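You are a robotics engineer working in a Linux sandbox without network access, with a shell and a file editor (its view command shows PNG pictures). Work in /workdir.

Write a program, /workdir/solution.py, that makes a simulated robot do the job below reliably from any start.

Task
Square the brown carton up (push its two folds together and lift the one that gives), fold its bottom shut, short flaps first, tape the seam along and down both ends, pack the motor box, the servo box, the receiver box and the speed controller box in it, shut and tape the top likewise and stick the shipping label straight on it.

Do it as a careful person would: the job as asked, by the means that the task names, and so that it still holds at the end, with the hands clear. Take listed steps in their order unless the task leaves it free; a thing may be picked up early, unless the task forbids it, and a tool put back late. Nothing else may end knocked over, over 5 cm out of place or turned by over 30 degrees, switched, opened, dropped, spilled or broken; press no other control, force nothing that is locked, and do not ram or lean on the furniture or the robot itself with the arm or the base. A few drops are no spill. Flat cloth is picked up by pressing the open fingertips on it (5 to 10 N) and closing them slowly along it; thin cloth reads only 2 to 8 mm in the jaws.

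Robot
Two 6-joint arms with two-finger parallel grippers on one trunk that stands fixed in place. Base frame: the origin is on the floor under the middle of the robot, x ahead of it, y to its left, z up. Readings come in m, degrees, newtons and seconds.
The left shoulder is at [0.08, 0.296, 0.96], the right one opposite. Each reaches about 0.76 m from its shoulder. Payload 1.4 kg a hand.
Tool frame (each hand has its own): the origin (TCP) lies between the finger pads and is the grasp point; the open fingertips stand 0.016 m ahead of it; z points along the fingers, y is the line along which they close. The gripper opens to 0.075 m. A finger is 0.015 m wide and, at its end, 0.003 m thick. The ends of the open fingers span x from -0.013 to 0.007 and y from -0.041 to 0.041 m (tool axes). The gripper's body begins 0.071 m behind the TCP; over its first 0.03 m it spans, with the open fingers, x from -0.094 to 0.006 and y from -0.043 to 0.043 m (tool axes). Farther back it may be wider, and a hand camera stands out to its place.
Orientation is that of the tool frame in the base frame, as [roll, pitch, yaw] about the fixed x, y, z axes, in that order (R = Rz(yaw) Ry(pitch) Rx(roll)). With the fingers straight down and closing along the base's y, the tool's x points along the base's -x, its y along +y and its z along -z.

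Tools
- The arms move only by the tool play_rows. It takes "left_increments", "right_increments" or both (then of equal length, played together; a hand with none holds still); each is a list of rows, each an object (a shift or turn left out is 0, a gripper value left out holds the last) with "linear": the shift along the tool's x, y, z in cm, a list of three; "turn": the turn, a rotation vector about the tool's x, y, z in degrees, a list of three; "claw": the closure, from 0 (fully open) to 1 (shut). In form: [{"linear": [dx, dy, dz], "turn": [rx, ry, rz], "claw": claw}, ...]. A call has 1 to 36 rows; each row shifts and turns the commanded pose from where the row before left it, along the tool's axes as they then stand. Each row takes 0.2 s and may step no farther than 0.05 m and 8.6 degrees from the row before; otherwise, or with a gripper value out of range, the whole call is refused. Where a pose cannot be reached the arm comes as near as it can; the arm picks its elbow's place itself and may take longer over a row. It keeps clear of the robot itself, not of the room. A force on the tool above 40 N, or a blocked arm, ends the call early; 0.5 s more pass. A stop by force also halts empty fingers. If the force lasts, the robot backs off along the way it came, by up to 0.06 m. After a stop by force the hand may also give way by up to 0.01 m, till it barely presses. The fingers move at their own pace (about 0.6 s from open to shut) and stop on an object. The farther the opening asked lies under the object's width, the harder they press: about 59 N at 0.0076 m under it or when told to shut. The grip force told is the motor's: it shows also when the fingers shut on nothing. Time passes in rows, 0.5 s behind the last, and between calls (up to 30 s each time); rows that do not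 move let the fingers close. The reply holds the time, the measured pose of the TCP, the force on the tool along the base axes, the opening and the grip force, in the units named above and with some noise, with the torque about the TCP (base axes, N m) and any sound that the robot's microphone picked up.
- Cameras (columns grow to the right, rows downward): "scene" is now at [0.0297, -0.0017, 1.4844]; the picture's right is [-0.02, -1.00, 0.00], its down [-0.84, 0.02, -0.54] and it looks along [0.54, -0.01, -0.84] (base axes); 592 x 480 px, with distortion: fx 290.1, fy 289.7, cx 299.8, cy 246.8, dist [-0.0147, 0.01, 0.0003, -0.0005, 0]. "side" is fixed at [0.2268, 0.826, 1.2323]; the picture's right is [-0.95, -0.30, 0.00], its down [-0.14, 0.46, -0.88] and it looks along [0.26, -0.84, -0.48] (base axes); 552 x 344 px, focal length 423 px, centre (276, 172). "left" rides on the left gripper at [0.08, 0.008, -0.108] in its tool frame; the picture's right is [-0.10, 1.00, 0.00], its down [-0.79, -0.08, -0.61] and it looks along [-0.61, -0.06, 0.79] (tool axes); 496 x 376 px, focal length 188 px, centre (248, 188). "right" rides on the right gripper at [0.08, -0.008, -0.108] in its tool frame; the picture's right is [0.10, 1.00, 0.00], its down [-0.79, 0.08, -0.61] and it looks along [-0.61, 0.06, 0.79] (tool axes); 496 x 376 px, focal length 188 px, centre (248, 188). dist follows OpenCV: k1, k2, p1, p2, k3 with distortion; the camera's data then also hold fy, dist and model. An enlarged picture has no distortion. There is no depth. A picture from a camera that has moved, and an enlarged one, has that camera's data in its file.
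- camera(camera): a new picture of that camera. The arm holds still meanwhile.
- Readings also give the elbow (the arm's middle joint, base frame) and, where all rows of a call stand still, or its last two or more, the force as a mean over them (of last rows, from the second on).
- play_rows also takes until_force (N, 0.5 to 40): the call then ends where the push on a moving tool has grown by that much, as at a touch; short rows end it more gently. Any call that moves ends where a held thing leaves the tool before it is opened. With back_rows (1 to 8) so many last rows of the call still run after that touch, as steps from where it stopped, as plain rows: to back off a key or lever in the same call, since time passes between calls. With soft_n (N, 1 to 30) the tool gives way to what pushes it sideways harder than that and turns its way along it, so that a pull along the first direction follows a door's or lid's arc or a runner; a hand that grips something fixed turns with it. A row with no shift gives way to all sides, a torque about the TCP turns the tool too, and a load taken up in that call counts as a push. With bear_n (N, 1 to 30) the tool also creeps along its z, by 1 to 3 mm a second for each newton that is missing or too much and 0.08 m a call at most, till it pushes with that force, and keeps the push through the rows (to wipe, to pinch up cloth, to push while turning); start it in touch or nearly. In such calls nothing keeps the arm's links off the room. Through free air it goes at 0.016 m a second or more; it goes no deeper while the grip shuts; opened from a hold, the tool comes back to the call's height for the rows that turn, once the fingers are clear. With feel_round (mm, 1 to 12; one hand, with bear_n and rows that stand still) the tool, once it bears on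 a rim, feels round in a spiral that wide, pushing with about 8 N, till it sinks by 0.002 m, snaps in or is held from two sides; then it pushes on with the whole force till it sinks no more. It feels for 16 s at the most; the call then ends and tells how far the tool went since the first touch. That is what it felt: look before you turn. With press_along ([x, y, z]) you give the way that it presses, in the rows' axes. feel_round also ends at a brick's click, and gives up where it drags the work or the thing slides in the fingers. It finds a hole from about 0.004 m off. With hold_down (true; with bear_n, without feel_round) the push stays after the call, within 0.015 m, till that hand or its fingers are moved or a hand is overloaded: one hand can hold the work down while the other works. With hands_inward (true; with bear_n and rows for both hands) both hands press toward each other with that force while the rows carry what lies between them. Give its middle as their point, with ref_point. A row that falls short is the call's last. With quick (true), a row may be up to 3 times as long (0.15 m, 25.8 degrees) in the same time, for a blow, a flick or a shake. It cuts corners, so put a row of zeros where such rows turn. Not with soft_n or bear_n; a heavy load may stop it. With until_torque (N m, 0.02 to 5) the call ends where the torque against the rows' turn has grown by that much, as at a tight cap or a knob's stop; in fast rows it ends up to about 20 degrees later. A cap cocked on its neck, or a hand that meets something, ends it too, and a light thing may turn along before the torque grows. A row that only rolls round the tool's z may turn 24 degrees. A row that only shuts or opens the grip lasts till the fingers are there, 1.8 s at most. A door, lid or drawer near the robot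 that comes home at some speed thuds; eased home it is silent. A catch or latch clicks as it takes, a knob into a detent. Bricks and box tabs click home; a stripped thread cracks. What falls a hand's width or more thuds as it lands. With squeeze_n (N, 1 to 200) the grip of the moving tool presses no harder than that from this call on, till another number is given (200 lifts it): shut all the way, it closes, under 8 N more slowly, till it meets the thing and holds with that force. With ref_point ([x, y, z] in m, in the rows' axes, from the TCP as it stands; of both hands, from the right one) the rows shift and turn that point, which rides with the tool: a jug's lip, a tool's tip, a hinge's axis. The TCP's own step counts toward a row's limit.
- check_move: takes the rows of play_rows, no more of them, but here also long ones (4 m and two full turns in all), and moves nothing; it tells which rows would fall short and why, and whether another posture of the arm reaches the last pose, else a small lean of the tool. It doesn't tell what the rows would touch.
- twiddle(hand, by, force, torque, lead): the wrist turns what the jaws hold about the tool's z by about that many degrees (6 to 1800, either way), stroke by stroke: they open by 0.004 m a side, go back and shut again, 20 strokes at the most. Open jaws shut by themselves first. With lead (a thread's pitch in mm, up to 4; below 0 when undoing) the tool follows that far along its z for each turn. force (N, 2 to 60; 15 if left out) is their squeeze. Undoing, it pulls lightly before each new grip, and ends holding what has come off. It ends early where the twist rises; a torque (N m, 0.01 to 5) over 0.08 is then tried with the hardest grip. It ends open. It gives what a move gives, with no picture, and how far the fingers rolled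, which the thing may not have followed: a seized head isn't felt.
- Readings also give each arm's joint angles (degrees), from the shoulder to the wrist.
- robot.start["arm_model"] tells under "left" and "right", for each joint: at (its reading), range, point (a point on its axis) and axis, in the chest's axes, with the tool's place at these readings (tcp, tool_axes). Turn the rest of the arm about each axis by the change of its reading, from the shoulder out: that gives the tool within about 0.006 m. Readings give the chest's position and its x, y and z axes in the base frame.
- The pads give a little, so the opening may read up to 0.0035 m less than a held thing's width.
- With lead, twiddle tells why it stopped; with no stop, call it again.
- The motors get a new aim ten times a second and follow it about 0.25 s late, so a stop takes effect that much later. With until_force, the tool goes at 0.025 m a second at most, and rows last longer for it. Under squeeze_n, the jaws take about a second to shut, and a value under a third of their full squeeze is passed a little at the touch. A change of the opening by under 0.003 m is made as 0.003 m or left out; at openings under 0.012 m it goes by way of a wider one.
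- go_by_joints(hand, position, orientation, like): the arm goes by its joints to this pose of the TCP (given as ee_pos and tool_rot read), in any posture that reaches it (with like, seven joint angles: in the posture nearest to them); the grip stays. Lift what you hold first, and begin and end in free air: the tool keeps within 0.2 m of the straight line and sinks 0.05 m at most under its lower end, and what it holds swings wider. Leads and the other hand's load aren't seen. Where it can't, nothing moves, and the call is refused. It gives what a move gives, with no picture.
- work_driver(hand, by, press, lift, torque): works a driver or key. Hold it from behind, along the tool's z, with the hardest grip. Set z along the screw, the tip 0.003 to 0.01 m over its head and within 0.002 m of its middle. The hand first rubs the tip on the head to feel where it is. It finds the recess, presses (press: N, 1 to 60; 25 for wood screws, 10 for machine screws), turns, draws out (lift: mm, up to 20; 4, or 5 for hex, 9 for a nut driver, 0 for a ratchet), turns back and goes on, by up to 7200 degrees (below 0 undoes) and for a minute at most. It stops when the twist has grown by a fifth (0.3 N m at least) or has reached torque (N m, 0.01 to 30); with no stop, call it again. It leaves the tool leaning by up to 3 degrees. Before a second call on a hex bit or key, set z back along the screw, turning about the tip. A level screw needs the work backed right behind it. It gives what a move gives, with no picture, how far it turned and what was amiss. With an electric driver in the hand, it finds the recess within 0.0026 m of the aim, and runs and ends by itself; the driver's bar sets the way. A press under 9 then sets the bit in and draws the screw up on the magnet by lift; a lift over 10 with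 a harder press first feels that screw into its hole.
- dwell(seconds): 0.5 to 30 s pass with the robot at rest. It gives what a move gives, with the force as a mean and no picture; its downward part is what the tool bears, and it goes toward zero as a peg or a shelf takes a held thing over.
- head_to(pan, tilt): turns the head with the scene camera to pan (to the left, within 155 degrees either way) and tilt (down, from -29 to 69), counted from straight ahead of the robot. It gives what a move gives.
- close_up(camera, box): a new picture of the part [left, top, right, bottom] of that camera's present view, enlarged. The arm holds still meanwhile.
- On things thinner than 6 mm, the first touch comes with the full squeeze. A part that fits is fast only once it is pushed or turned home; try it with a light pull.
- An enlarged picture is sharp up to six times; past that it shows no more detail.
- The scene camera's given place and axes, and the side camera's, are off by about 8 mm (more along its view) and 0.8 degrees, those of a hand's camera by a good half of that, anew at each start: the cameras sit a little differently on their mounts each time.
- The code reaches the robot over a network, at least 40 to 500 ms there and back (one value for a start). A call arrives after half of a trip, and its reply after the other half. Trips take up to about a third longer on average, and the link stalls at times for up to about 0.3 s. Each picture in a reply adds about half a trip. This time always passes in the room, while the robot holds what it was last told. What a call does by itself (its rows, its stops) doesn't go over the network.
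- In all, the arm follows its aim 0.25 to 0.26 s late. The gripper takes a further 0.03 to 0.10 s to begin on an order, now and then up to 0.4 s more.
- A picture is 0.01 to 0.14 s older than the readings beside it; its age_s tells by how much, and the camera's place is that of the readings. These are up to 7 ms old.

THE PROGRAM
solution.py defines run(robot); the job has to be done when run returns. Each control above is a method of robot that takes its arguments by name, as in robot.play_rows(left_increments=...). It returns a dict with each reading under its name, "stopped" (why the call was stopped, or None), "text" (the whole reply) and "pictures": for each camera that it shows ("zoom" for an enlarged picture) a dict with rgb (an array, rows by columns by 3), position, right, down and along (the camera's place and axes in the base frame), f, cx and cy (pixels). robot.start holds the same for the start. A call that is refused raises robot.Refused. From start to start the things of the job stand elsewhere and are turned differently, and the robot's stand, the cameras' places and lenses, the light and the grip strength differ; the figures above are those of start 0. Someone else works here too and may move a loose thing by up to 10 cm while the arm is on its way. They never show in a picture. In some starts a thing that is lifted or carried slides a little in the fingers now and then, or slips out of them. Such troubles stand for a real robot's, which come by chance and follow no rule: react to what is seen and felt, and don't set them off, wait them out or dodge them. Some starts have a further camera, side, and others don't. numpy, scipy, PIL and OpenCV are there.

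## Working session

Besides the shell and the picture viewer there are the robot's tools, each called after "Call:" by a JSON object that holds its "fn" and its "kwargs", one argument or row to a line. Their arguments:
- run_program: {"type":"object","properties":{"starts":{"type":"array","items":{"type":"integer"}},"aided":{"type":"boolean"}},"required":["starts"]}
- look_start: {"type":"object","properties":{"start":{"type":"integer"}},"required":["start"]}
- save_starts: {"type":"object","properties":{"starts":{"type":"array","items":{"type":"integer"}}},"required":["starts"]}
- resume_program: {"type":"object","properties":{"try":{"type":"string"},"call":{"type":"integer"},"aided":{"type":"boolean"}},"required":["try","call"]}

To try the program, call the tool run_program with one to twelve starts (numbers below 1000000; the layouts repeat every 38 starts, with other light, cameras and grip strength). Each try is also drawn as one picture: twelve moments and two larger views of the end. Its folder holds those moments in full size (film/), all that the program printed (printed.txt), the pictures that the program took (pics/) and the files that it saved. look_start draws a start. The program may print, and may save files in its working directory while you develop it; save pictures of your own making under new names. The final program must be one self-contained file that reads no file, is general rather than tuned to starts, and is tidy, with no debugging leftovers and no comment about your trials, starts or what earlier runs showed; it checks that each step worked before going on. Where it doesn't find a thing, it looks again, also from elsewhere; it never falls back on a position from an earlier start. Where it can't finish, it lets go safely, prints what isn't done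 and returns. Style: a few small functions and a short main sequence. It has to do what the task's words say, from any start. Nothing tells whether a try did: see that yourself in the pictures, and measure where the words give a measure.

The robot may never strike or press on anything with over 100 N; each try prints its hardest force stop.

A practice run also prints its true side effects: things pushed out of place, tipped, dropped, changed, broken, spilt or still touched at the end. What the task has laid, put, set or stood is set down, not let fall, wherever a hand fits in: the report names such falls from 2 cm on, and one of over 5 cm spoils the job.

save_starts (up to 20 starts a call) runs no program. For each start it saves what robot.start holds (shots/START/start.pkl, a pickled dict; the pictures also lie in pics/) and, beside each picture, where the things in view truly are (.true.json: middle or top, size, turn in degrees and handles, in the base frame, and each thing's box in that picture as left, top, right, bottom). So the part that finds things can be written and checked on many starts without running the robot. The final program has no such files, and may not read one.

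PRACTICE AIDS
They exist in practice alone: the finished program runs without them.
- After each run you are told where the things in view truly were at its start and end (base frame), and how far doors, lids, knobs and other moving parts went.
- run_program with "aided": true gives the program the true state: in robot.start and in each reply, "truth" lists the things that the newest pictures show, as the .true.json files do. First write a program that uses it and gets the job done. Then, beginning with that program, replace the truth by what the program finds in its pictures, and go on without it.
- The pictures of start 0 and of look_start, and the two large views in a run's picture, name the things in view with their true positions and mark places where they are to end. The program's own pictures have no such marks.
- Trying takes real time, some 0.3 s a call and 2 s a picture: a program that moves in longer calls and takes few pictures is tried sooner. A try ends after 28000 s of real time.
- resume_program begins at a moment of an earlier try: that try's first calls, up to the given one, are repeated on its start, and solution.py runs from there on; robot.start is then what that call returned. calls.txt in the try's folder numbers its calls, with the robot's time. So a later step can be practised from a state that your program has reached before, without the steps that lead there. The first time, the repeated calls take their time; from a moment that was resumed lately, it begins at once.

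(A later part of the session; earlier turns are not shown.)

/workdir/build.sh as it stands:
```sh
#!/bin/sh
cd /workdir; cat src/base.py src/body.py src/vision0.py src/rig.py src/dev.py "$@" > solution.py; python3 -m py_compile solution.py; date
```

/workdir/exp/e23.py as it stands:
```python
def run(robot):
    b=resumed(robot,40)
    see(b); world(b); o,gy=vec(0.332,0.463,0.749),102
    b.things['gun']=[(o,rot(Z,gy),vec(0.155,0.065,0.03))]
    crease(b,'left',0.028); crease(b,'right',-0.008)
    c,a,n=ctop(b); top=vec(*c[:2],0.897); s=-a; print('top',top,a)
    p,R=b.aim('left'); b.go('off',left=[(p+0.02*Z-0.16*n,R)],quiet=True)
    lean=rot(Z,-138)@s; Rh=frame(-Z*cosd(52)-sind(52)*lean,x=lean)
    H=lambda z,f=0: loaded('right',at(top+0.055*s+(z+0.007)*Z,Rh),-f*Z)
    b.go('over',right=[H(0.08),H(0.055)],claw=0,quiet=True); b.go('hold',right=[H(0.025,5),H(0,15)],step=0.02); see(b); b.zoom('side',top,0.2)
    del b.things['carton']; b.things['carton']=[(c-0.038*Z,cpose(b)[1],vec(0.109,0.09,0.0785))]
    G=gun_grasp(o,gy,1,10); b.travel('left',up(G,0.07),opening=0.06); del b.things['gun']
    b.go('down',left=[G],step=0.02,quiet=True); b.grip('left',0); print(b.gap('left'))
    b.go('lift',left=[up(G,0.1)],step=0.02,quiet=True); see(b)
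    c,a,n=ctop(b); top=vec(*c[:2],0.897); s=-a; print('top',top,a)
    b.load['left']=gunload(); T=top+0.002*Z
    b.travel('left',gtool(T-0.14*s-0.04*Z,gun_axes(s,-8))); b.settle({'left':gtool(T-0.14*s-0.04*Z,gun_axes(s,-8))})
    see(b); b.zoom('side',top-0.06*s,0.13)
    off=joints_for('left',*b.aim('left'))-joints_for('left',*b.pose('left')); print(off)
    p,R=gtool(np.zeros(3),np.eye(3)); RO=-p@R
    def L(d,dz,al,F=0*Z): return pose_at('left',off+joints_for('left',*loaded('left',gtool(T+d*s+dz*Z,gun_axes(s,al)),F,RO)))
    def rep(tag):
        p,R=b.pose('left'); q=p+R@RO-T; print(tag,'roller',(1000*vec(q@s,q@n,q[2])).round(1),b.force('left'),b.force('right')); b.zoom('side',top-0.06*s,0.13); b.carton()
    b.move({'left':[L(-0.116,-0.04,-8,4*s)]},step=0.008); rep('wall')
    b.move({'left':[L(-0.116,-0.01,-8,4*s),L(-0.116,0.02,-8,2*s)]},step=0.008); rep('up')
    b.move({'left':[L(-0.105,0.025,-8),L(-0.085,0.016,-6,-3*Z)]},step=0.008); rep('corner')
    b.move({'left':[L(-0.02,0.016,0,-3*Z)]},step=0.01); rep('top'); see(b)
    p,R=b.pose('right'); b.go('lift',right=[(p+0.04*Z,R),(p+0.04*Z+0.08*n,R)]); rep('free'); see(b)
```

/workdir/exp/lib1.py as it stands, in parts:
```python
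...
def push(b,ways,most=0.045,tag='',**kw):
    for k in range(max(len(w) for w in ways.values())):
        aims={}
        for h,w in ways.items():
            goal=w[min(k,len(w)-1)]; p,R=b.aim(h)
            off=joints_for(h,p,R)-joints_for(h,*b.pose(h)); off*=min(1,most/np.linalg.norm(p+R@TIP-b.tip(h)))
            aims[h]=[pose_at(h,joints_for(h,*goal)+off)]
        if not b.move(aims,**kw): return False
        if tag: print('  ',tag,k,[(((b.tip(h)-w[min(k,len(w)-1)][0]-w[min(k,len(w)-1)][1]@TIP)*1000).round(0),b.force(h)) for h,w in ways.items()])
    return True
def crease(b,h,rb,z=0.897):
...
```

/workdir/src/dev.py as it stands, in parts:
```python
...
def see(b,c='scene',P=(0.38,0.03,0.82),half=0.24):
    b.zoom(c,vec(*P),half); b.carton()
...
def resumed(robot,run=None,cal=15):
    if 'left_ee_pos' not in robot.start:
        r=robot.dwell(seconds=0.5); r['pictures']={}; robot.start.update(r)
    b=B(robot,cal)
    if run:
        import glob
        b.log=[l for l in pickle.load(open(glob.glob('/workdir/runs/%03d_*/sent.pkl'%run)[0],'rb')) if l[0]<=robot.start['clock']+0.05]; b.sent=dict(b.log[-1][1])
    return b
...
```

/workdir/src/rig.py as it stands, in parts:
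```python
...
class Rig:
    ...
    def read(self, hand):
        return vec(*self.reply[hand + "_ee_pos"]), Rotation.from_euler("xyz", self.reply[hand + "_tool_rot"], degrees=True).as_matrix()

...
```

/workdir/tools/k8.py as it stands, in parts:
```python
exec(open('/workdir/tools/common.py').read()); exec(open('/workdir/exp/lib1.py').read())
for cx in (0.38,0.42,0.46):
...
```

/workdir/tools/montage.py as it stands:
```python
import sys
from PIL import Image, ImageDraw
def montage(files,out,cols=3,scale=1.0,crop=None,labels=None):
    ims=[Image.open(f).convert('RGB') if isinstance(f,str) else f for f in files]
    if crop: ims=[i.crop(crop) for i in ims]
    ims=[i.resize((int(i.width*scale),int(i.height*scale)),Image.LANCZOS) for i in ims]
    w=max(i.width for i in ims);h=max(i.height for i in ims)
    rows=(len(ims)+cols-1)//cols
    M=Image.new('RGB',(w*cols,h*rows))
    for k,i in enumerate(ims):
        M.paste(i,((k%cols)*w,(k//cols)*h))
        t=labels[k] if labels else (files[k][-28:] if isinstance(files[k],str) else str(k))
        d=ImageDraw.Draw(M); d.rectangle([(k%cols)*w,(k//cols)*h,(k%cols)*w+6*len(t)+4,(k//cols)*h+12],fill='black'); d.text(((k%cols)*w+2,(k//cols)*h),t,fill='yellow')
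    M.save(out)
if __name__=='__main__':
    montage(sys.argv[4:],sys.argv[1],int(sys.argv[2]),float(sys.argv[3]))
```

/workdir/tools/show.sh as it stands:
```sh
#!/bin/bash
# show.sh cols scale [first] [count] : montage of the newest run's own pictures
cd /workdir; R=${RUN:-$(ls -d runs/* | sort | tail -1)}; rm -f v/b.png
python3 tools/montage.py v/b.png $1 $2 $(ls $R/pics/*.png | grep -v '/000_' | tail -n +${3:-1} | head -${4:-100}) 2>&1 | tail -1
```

Call:
{"fn": "resume_program", "kwargs": {
  "try": "runs/040_start15",
  "call": 81,
  "aided": true
}}

```text
start 15: the program crashed; ended at 272 s after 36 calls; force stops 0; side effects: spares carton back bottom is still touched; spares gun is still touched; picture: runs/048_start15/film.png
truly, at the start (base frame, m): brown carton middle [0.373, 0.127, 0.722], turned -94.0 degrees; motor box middle [0.569, -0.27, 0.739], turned -101.0 degrees; brown carton inside top [0.328, 0.13, 0.798], turned -94.0 degrees; servo box middle [0.447, -0.374, 0.735], turned 75.0 degrees; receiver box middle [0.429, -0.224, 0.732], turned 34.0 degrees; speed controller box middle [0.54, -0.132, 0.734], turned -75.0 degrees; shipping label middle [0.555, 0.377, 0.795], turned -91.0 degrees; brown carton left wall middle [0.375, 0.157, 0.728], turned to 2.0 degrees (shut 90.0, open 0.0); brown carton left bottom flap middle [0.29, 0.162, 0.728], turned to 0.0 degrees (shut 90.0, open 0.0); brown carton front bottom flap middle [0.284, 0.133, 0.722], turned to 0.0 degrees (shut 90.0, open 0.0); brown carton left top flap middle [0.46, 0.152, 0.728], turned to 0.0 degrees (shut 90.0, open 0.0); brown carton front top flap middle [0.462, 0.122, 0.722], turned to 0.0 degrees (shut 90.0, open 0.0); brown carton back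 wall middle [0.364, -0.022, 0.731], turned to 178.0 degrees (shut 90.0, open 0.0); brown carton back bottom flap middle [0.275, -0.017, 0.731], turned to 0.0 degrees (shut 90.0, open 0.0); brown carton back top flap middle [0.452, -0.028, 0.731], turned to 0.0 degrees (shut 90.0, open 0.0); brown carton right wall middle [0.362, -0.053, 0.724], turned to 2.0 degrees (shut 90.0, open 0.0)
truly, at the end (base frame, m): brown carton middle [0.321, 0.084, 0.846], turned -121.0 degrees; motor box middle [0.569, -0.27, 0.739], turned -101.0 degrees; servo box middle [0.447, -0.374, 0.735], turned 75.0 degrees; receiver box middle [0.429, -0.224, 0.732], turned 34.0 degrees; speed controller box middle [0.54, -0.132, 0.734], turned -75.0 degrees; shipping label middle [0.555, 0.377, 0.795], turned -91.0 degrees; brown carton left bottom flap middle [0.419, 0.1, 0.894], turned to 88.7 degrees (shut 90.0, open 0.0); brown carton back bottom flap middle [0.429, 0.01, 0.928], turned to 36.3 degrees (shut 90.0, open 0.0); red tape gun middle [0.249, -0.118, 0.973], turned 76.0 degrees; brown carton back wall middle [0.449, -0.002, 0.846], turned to 92.6 degrees (shut 90.0, open 0.0); brown carton left wall middle [0.441, 0.132, 0.846], turned to 87.4 degrees (shut 90.0, open 0.0); brown carton front bottom flap middle [0.346, 0.068, 0.92], turned to 51.7 degrees (shut 90.0, open 0.0); brown carton right bottom flap middle [0.35, -0.019, 0.894], turned to 88.6 degrees (shut 90.0, open 0.0); brown carton left top flap middle [0.44, 0.131, 0.761], turned to 1.3 degrees (shut 90.0, open 0.0); brown carton back top flap middle [0.448, -0.002, 0.758], turned to 1.0 degrees (shut 90.0, open 0.0); brown carton right wall middle [0.329, -0.05, 0.846], turned to 87.4 degrees (shut 90.0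, open 0.0)
truly, parts that move: brown carton left wall turns from 90 (shut) to 0 (open) degrees: 2 at the start, 2 to 91.8 on the way, 87.4 at the end; brown carton left bottom flap turns from 90 (shut) to 0 (open) degrees: 0 at the start, 0 to 90 on the way, 88.7 at the end; brown carton front bottom flap turns from 90 (shut) to 0 (open) degrees: 0 at the start, -1.4 to 90.3 on the way, 51.7 at the end; brown carton left top flap turns from 90 (shut) to 0 (open) degrees: 0 at the start, 0 to 1.4 on the way, 1.3 at the end; brown carton front top flap turns from 90 (shut) to 0 (open) degrees: 0 at the start, 0 to 18.8 on the way, 6.6 at the end; brown carton back wall turns from 90 (shut) to 0 (open) degrees: 178 at the start, 88.2 to 178 on the way, 92.6 at the end; brown carton back bottom flap turns from 90 (shut) to 0 (open) degrees: 0 at the start, -5.2 to 36.3 on the way, 36.3 at the end; brown carton back top flap turns from 90 (shut) to 0 (open) degrees: 0 at the start, 0 to 3.8 on the way, 1 at the end
 (array([ 4., -2., -2.]), array([ 9.6, -3.9,  1.1]))]
   carton ([0.356, 0.106, 0.846], -144.0, 90) {'back B': -2.7, 'front B': 90.3, 'front T': 3.0, 'left B': 90.0, 'left wall': 87.7, 'right B': 90.0, 'right wall': 87.7}
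   carton ([0.353, 0.107, 0.846], -144.0, 90) {'back B': -2.9, 'front B': 52.2, 'front T': 2.1, 'left B': 88.7, 'left wall': 87.7, 'right B': 89.1, 'right wall': 87.7}
   right 0 [(array([ 5., -1.,  1.]), array([ 7.8, -3. ,  2.8])), (array([ 3., -1.,  3.]), array([-2.3,  5.4,  6.4]))]
   right 1 [(array([11., -4.,  1.]), array([10.4, -6.5,  4.1])), (array([-0.,  2.,  2.]), array([-5.9, 12.7, 13.9]))]
   right 2 [(array([14.,  1.,  6.]), array([ 13. , -10.7,   8.4])), (array([-8.,  9., -5.]), array([-8. , 15.3, 19.7]))]
   carton ([0.354, 0.119, 0.842], -139.0, 88) {'back B': 33.1, 'front B': 55.8, 'front T': 18.8, 'left B': 87.7, 'left wall': 91.7, 'right B': 89.0, 'right wall': 91.7}
   carton ([0.363, 0.107, 0.846], -140.0, 88) {'back B': 17.4, 'front B': 52.1, 'front T': 6.6, 'left B': 88.7, 'left wall': 87.5, 'right B': 88.8, 'right wall': 87.5}
top [0.4104 0.0466 0.897 ] [-0.76 -0.65  0.  ]
hold r t=252.9 at [0.4508 0.061  0.9117] err [19.6 19.5 33.6] rot [ 6.8 -6.1  0.7] F [-1.7, -1.2, 21.4] gap 0.075 
   carton ([0.321, 0.084, 0.846], -122.0, 90) {'back B': 35.8, 'front B': 51.7, 'left B': 88.8, 'left wall': 87.4, 'right B': 88.7, 'right wall': 87.4}
0.0218
   carton ([0.321, 0.084, 0.846], -122.0, 90) {'back B': 36.0, 'front B': 51.7, 'left B': 88.7, 'left wall': 87.4, 'right B': 88.6}
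top [0.3847 0.0411 0.897 ] [-0.5219 -0.853   0.    ]
    ['left hand out of reach, approached as far as the arm can: row 34 (row 34: the arm would meet the other arm; short by 0.017 m and 2.0 degrees)']
    STOP None [('left', array([ 0.2673, -0.1163,  1.0451]), array([ 78.,   4., 116., -10., 134.,   5.]), array([-1.2,  3.4, -4.3]))]
Traceback (most recent call last):
  File "solution.py", line 569, in run
    b.travel('left',gtool(T-0.14*s-0.04*Z,gun_axes(s,-8))); b.settle({'left':gtool(T-0.14*s-0.04*Z,gun_axes(s,-8))})
    ~~~~~~~~^^^^^^^^^^^^^^^^^^^^^^^^^^^^^^^^^^^^^^^^^^^^^^
  File "solution.py", line 384, in travel
    raise Trouble("the %s arm was stopped on its way" % hand)
<run_path>.Trouble: the left arm was stopped on its way
```

```bash
cd /workdir; cat runs/048_start15/printed.txt | head -14 | cut -c1-220; tools/show.sh 4 0.7 6 16
```

```text
   carton ([0.354, 0.112, 0.846], -145.0, 90) {'back B': -5.2, 'left B': 87.1, 'left wall': 87.6, 'right B': 89.1, 'right wall': 87.6}
   left 0 [(array([-2.,  3., -3.]), array([-6.1,  7.7, -1.7])), (array([-0., -1.,  0.]), array([-2.6, -4.2, -0.1]))]
   left 1 [(array([-6.,  6., -4.]), array([-6.8,  5.3, -0.5])), (array([ 5., -3., -2.]), array([-1.7, -6.6, -2.3]))]
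   left 2 [(array([-3.,  1., -2.]), array([-8. ,  8.6,  1.5])), (array([ 4., -2., -2.]), array([ 9.6, -3.9,  1.1]))]
   carton ([0.356, 0.106, 0.846], -144.0, 90) {'back B': -2.7, 'front B': 90.3, 'front T': 3.0, 'left B': 90.0, 'left wall': 87.7, 'right B': 90.0, 'right wall': 87.7}
   carton ([0.353, 0.107, 0.846], -144.0, 90) {'back B': -2.9, 'front B': 52.2, 'front T': 2.1, 'left B': 88.7, 'left wall': 87.7, 'right B': 89.1, 'right wall': 87.7}
   right 0 [(array([ 5., -1.,  1.]), array([ 7.8, -3. ,  2.8])), (array([ 3., -1.,  3.]), array([-2.3,  5.4,  6.4]))]
   right 1 [(array([11., -4.,  1.]), array([10.4, -6.5,  4.1])), (array([-0.,  2.,  2.]), array([-5.9, 12.7, 13.9]))]
   right 2 [(array([14.,  1.,  6.]), array([ 13. , -10.7,   8.4])), (array([-8.,  9., -5.]), array([-8. , 15.3, 19.7]))]
   carton ([0.354, 0.119, 0.842], -139.0, 88) {'back B': 33.1, 'front B': 55.8, 'front T': 18.8, 'left B': 87.7, 'left wall': 91.7, 'right B': 89.0, 'right wall': 91.7}
   carton ([0.363, 0.107, 0.846], -140.0, 88) {'back B': 17.4, 'front B': 52.1, 'front T': 6.6, 'left B': 88.7, 'left wall': 87.5, 'right B': 88.8, 'right wall': 87.5}
top [0.4104 0.0466 0.897 ] [-0.76 -0.65  0.  ]
hold r t=252.9 at [0.4508 0.061  0.9117] err [19.6 19.5 33.6] rot [ 6.8 -6.1  0.7] F [-1.7, -1.2, 21.4] gap 0.075 
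   carton ([0.321, 0.084, 0.846], -122.0, 90) {'back B': 35.8, 'front B': 51.7, 'left B': 88.8, 'left wall': 87.4, 'right B': 88.7, 'right wall': 87.4}
```

View /workdir/v/b.png

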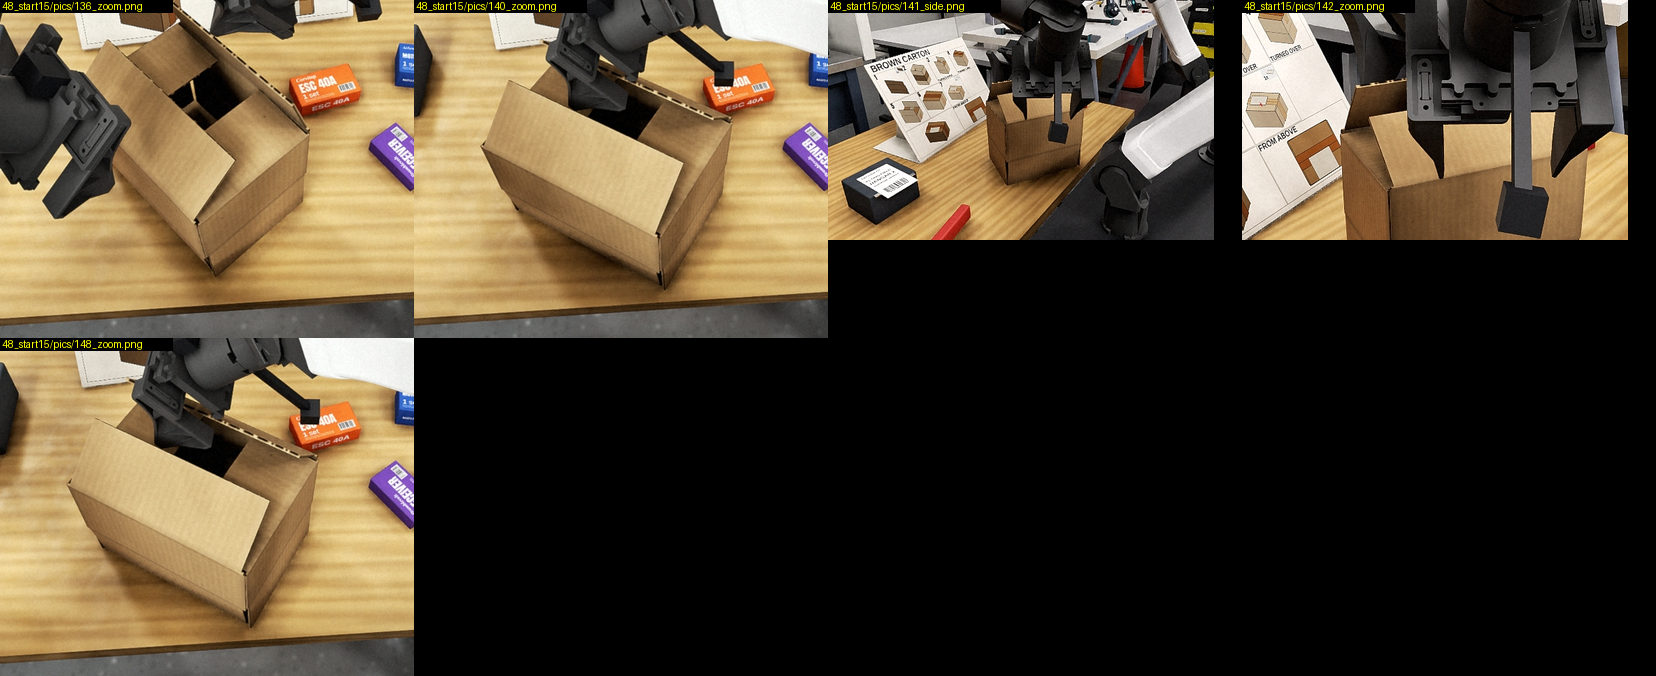

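```bash
cd /workdir; sed -n '84,97p' runs/048_start15/calls.txt | tr '\n' ';'; python3 - <<'EOF'
s=open('exp/lib1.py').read()
s=s.replace("for h,w in ways.items()])\n    return True","for h,w in ways.items()]); see(b)\n    return True")
open('exp/lib1.py','w').write(s)
s=open('exp/e23.py').read()
s=s.replace("crease(b,'left',0.028); crease(b,'right',-0.008)","crease(b,'right',-0.02)").replace("resumed(robot,40)","resumed(robot,48)")
open('exp/e23.py','w').write(s)
EOF
./build.sh exp/lib1.py exp/e23.py
```

```text
84 214.0 s play_rows;85 215.0 s play_rows;86 216.0 s play_rows;87 217.0 s play_rows;88 218.1 s play_rows;89 219.5 s play_rows;90 219.9 s close_up;91 225.8 s dwell;92 227.3 s play_rows;93 228.7 s play_rows;94 229.0 s close_up;95 231.8 s play_rows;96 232.9 s play_rows;97 233.9 s play_rows;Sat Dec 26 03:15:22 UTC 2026
```

Call:
{"fn": "resume_program", "kwargs": {
  "try": "runs/048_start15",
  "call": 94,
  "aided": true
}}

```text
start 15: the program crashed; ended at 260 s after 23 calls; force stops 1, the hardest at 55 N; side effects: spares carton back bottom is still touched; picture: runs/049_start15/film.png
truly, at the start (base frame, m): brown carton middle [0.373, 0.127, 0.722], turned -94.0 degrees; motor box middle [0.569, -0.27, 0.739], turned -101.0 degrees; brown carton inside top [0.328, 0.13, 0.798], turned -94.0 degrees; servo box middle [0.447, -0.374, 0.735], turned 75.0 degrees; receiver box middle [0.429, -0.224, 0.732], turned 34.0 degrees; speed controller box middle [0.54, -0.132, 0.734], turned -75.0 degrees; shipping label middle [0.555, 0.377, 0.795], turned -91.0 degrees; brown carton left wall middle [0.375, 0.157, 0.728], turned to 2.0 degrees (shut 90.0, open 0.0); brown carton left bottom flap middle [0.29, 0.162, 0.728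], turned to 0.0 degrees (shut 90.0, open 0.0); brown carton front bottom flap middle [0.284, 0.133, 0.722], turned to 0.0 degrees (shut 90.0, open 0.0); brown carton left top flap middle [0.46, 0.152, 0.728], turned to 0.0 degrees (shut 90.0, open 0.0); brown carton front top flap middle [0.462, 0.122, 0.722], turned to 0.0 degrees (shut 90.0, open 0.0); brown carton back wall middle [0.364, -0.022, 0.731], turned to 178.0 degrees (shut 90.0, open 0.0); brown carton back bottom flap middle [0.275, -0.017, 0.731], turned to 0.0 degrees (shut 90.0, open 0.0); brown carton back top flap middle [0.452, -0.028, 0.731], turned to 0.0 degrees (shut 90.0, open 0.0); brown carton right wall middle [0.362, -0.053, 0.724], turned to 2.0 degrees (shut 90.0, open 0.0)
truly, at the end (base frame, m): brown carton middle [0.316, 0.177, 0.776], turned -141.0 degrees; motor box middle [0.569, -0.27, 0.739], turned -101.0 degrees; servo box middle [0.447, -0.374, 0.735], turned 75.0 degrees; receiver box middle [0.429, -0.224, 0.732], turned 34.0 degrees; speed controller box middle [0.54, -0.132, 0.734], turned -75.0 degrees; shipping label middle [0.555, 0.377, 0.795], turned -91.0 degrees; brown carton left bottom flap middle [0.326, 0.292, 0.795], turned to 85.1 degrees (shut 90.0, open 0.0); brown carton front top flap middle [0.373, 0.126, 0.821], turned to 0.8 degrees (shut 90.0, open 0.0); brown carton left wall middle [0.387, 0.286, 0.808], turned to 92.4 degrees (shut 90.0, open 0.0); brown carton back bottom flap middle [0.241, 0.317, 0.855], turned to -1.2 degrees (shut 90.0, open 0.0); red tape gun middle [0.332, 0.463, 0.749], turned 101.0 degrees; brown carton back wall middle [0.298, 0.266, 0.9], turned to 87.6 degrees (shut 90.0, open 0.0); brown carton right top flap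 middle [0.281, 0.108, 0.91], turned to -1.3 degrees (shut 90.0, open 0.0); brown carton left top flap middle [0.441, 0.237, 0.852], turned to 1.4 degrees (shut 90.0, open 0.0); brown carton front bottom flap middle [0.262, 0.236, 0.759], turned to 46.4 degrees (shut 90.0, open 0.0); brown carton back top flap middle [0.355, 0.215, 0.944], turned to 0.6 degrees (shut 90.0, open 0.0)
truly, parts that move: brown carton left wall turns from 90 (shut) to 0 (open) degrees: 2 at the start, 2 to 92.4 on the way, 92.4 at the end; brown carton left bottom flap turns from 90 (shut) to 0 (open) degrees: 0 at the start, 0 to 90 on the way, 85.1 at the end; brown carton front bottom flap turns from 90 (shut) to 0 (open) degrees: 0 at the start, -1.4 to 90.3 on the way, 46.4 at the end; brown carton left top flap turns from 90 (shut) to 0 (open) degrees: 0 at the start, 0 to 1.4 on the way, 1.4 at the end; brown carton front top flap turns from 90 (shut) to 0 (open) degrees: 0 at the start, 0 to 10.3 on the way, 0.8 at the end; brown carton back wall turns from 90 (shut) to 0 (open) degrees: 178 at the start, 87.6 to 178 on the way, 87.6 at the end; brown carton back bottom flap turns from 90 (shut) to 0 (open) degrees: 0 at the start, -5.2 to 2.5 on the way, -1.2 at the end; brown carton back top flap turns from 90 (shut) to 0 (open) degrees: 0 at the start, 0 to 3.8 on the way, 0.6 at the end
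 88.7, 'left wall': 87.7, 'right B': 89.1, 'right wall': 87.7}
   right 0 [(array([ 1., -0.,  1.]), array([ 4.7, -1.7,  1. ])), (array([-2.,  2., -2.]), array([-3.6,  2. , -2.9]))]
   carton ([0.356, 0.103, 0.842], -143.0, 74) {'front B': 51.9, 'left B': 88.7, 'left wall': 87.6, 'right B': 88.9, 'right wall': 87.6}
   right 1 [(array([ 7., -2.,  0.]), array([ 8.4, -2.3,  3. ])), (array([-6.,  6., -5.]), array([-1.6,  2. , -3.4]))]
   carton ([0.354, 0.103, 0.839], -143.0, 69) {'front B': 51.8, 'left B': 88.8, 'left wall': 87.4, 'right B': 88.9, 'right wall': 87.4}
   right 2 [(array([11.,  1.,  4.]), array([10.7, -5.9,  5.7])), (array([-14.,  13., -11.]), array([-8.3,  8.8, -4.6]))]
   carton ([0.348, 0.111, 0.833], -142.0, 67) {'front B': 51.6, 'front T': 6.9, 'left B': 87.3, 'left wall': 89.7, 'right B': 88.9, 'right wall': 89.7}
   carton ([0.344, 0.118, 0.83], -142.0, 66) {'back B': -2.9, 'front B': 51.3, 'front T': 10.3, 'left B': 86.8, 'left wall': 91.5, 'right B': 88.6, 'right wall': 91.5}
   carton ([0.363, 0.101, 0.834], -143.0, 65) {'back B': -3.1, 'front B': 51.2, 'left B': 87.5, 'left wall': 89.3, 'right B': 88.3, 'right wall': 89.3}
top [0.404  0.0449 0.897 ] [-0.8 -0.6  0. ]
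hold r t=255.5 at [0.4241 0.035  0.8787] err [ 0.1 -1.4  1.6] rot [-0.1 -0.5  0.2] F [2.8, 1.6, 1.5] gap 0.075 
   carton ([0.281, 0.208, 0.722], -139.0, 0) {'back B': -5.0, 'left B': 87.7, 'right B': 87.2, 'right wall': 89.0}
    ['stopped in row 11 (left hand): the force on the tool passed its limit at 55 N (the readings are from after the stop); the commanded pose is now the measured one']
    STOP stopped in row 11 (left hand): the force on the tool passed its limit at 55 N (the readings are from after the stop); the commanded pose is now the measured one [('left', array([0.3472, 0.3914, 0.8474]), array([ -7.,  16., 119.,  47.,  94., -82.]), array([-3.5, -1.6,  4.2]))]
Traceback (most recent call last):
  File "solution.py", line 564, in run
    G=gun_grasp(o,gy,1,10); b.travel('left',up(G,0.07),opening=0.06); del b.things['gun']
                            ~~~~~~~~^^^^^^^^^^^^^^^^^^^^^^^^^^^^^^^^
  File "solution.py", line 384, in travel
    raise Trouble("the %s arm was stopped on its way" % hand)
<run_path>.Trouble: the left arm was stopped on its way
```

```bash
cd /workdir; cat runs/049_start15/printed.txt | head -12 | cut -c1-220; tools/show.sh 4 0.7 3 20
```

```text
   carton ([0.353, 0.107, 0.846], -144.0, 90) {'back B': -2.9, 'front B': 52.2, 'front T': 2.1, 'left B': 88.7, 'left wall': 87.7, 'right B': 89.1, 'right wall': 87.7}
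   right 0 [(array([ 1., -0.,  1.]), array([ 4.7, -1.7,  1. ])), (array([-2.,  2., -2.]), array([-3.6,  2. , -2.9]))]
   carton ([0.356, 0.103, 0.842], -143.0, 74) {'front B': 51.9, 'left B': 88.7, 'left wall': 87.6, 'right B': 88.9, 'right wall': 87.6}
   right 1 [(array([ 7., -2.,  0.]), array([ 8.4, -2.3,  3. ])), (array([-6.,  6., -5.]), array([-1.6,  2. , -3.4]))]
   carton ([0.354, 0.103, 0.839], -143.0, 69) {'front B': 51.8, 'left B': 88.8, 'left wall': 87.4, 'right B': 88.9, 'right wall': 87.4}
   right 2 [(array([11.,  1.,  4.]), array([10.7, -5.9,  5.7])), (array([-14.,  13., -11.]), array([-8.3,  8.8, -4.6]))]
   carton ([0.348, 0.111, 0.833], -142.0, 67) {'front B': 51.6, 'front T': 6.9, 'left B': 87.3, 'left wall': 89.7, 'right B': 88.9, 'right wall': 89.7}
   carton ([0.344, 0.118, 0.83], -142.0, 66) {'back B': -2.9, 'front B': 51.3, 'front T': 10.3, 'left B': 86.8, 'left wall': 91.5, 'right B': 88.6, 'right wall': 91.5}
   carton ([0.363, 0.101, 0.834], -143.0, 65) {'back B': -3.1, 'front B': 51.2, 'left B': 87.5, 'left wall': 89.3, 'right B': 88.3, 'right wall': 89.3}
top [0.404  0.0449 0.897 ] [-0.8 -0.6  0. ]
hold r t=255.5 at [0.4241 0.035  0.8787] err [ 0.1 -1.4  1.6] rot [-0.1 -0.5  0.2] F [2.8, 1.6, 1.5] gap 0.075 
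   carton ([0.281, 0.208, 0.722], -139.0, 0) {'back B': -5.0, 'left B': 87.7, 'right B': 87.2, 'right wall': 89.0}
```

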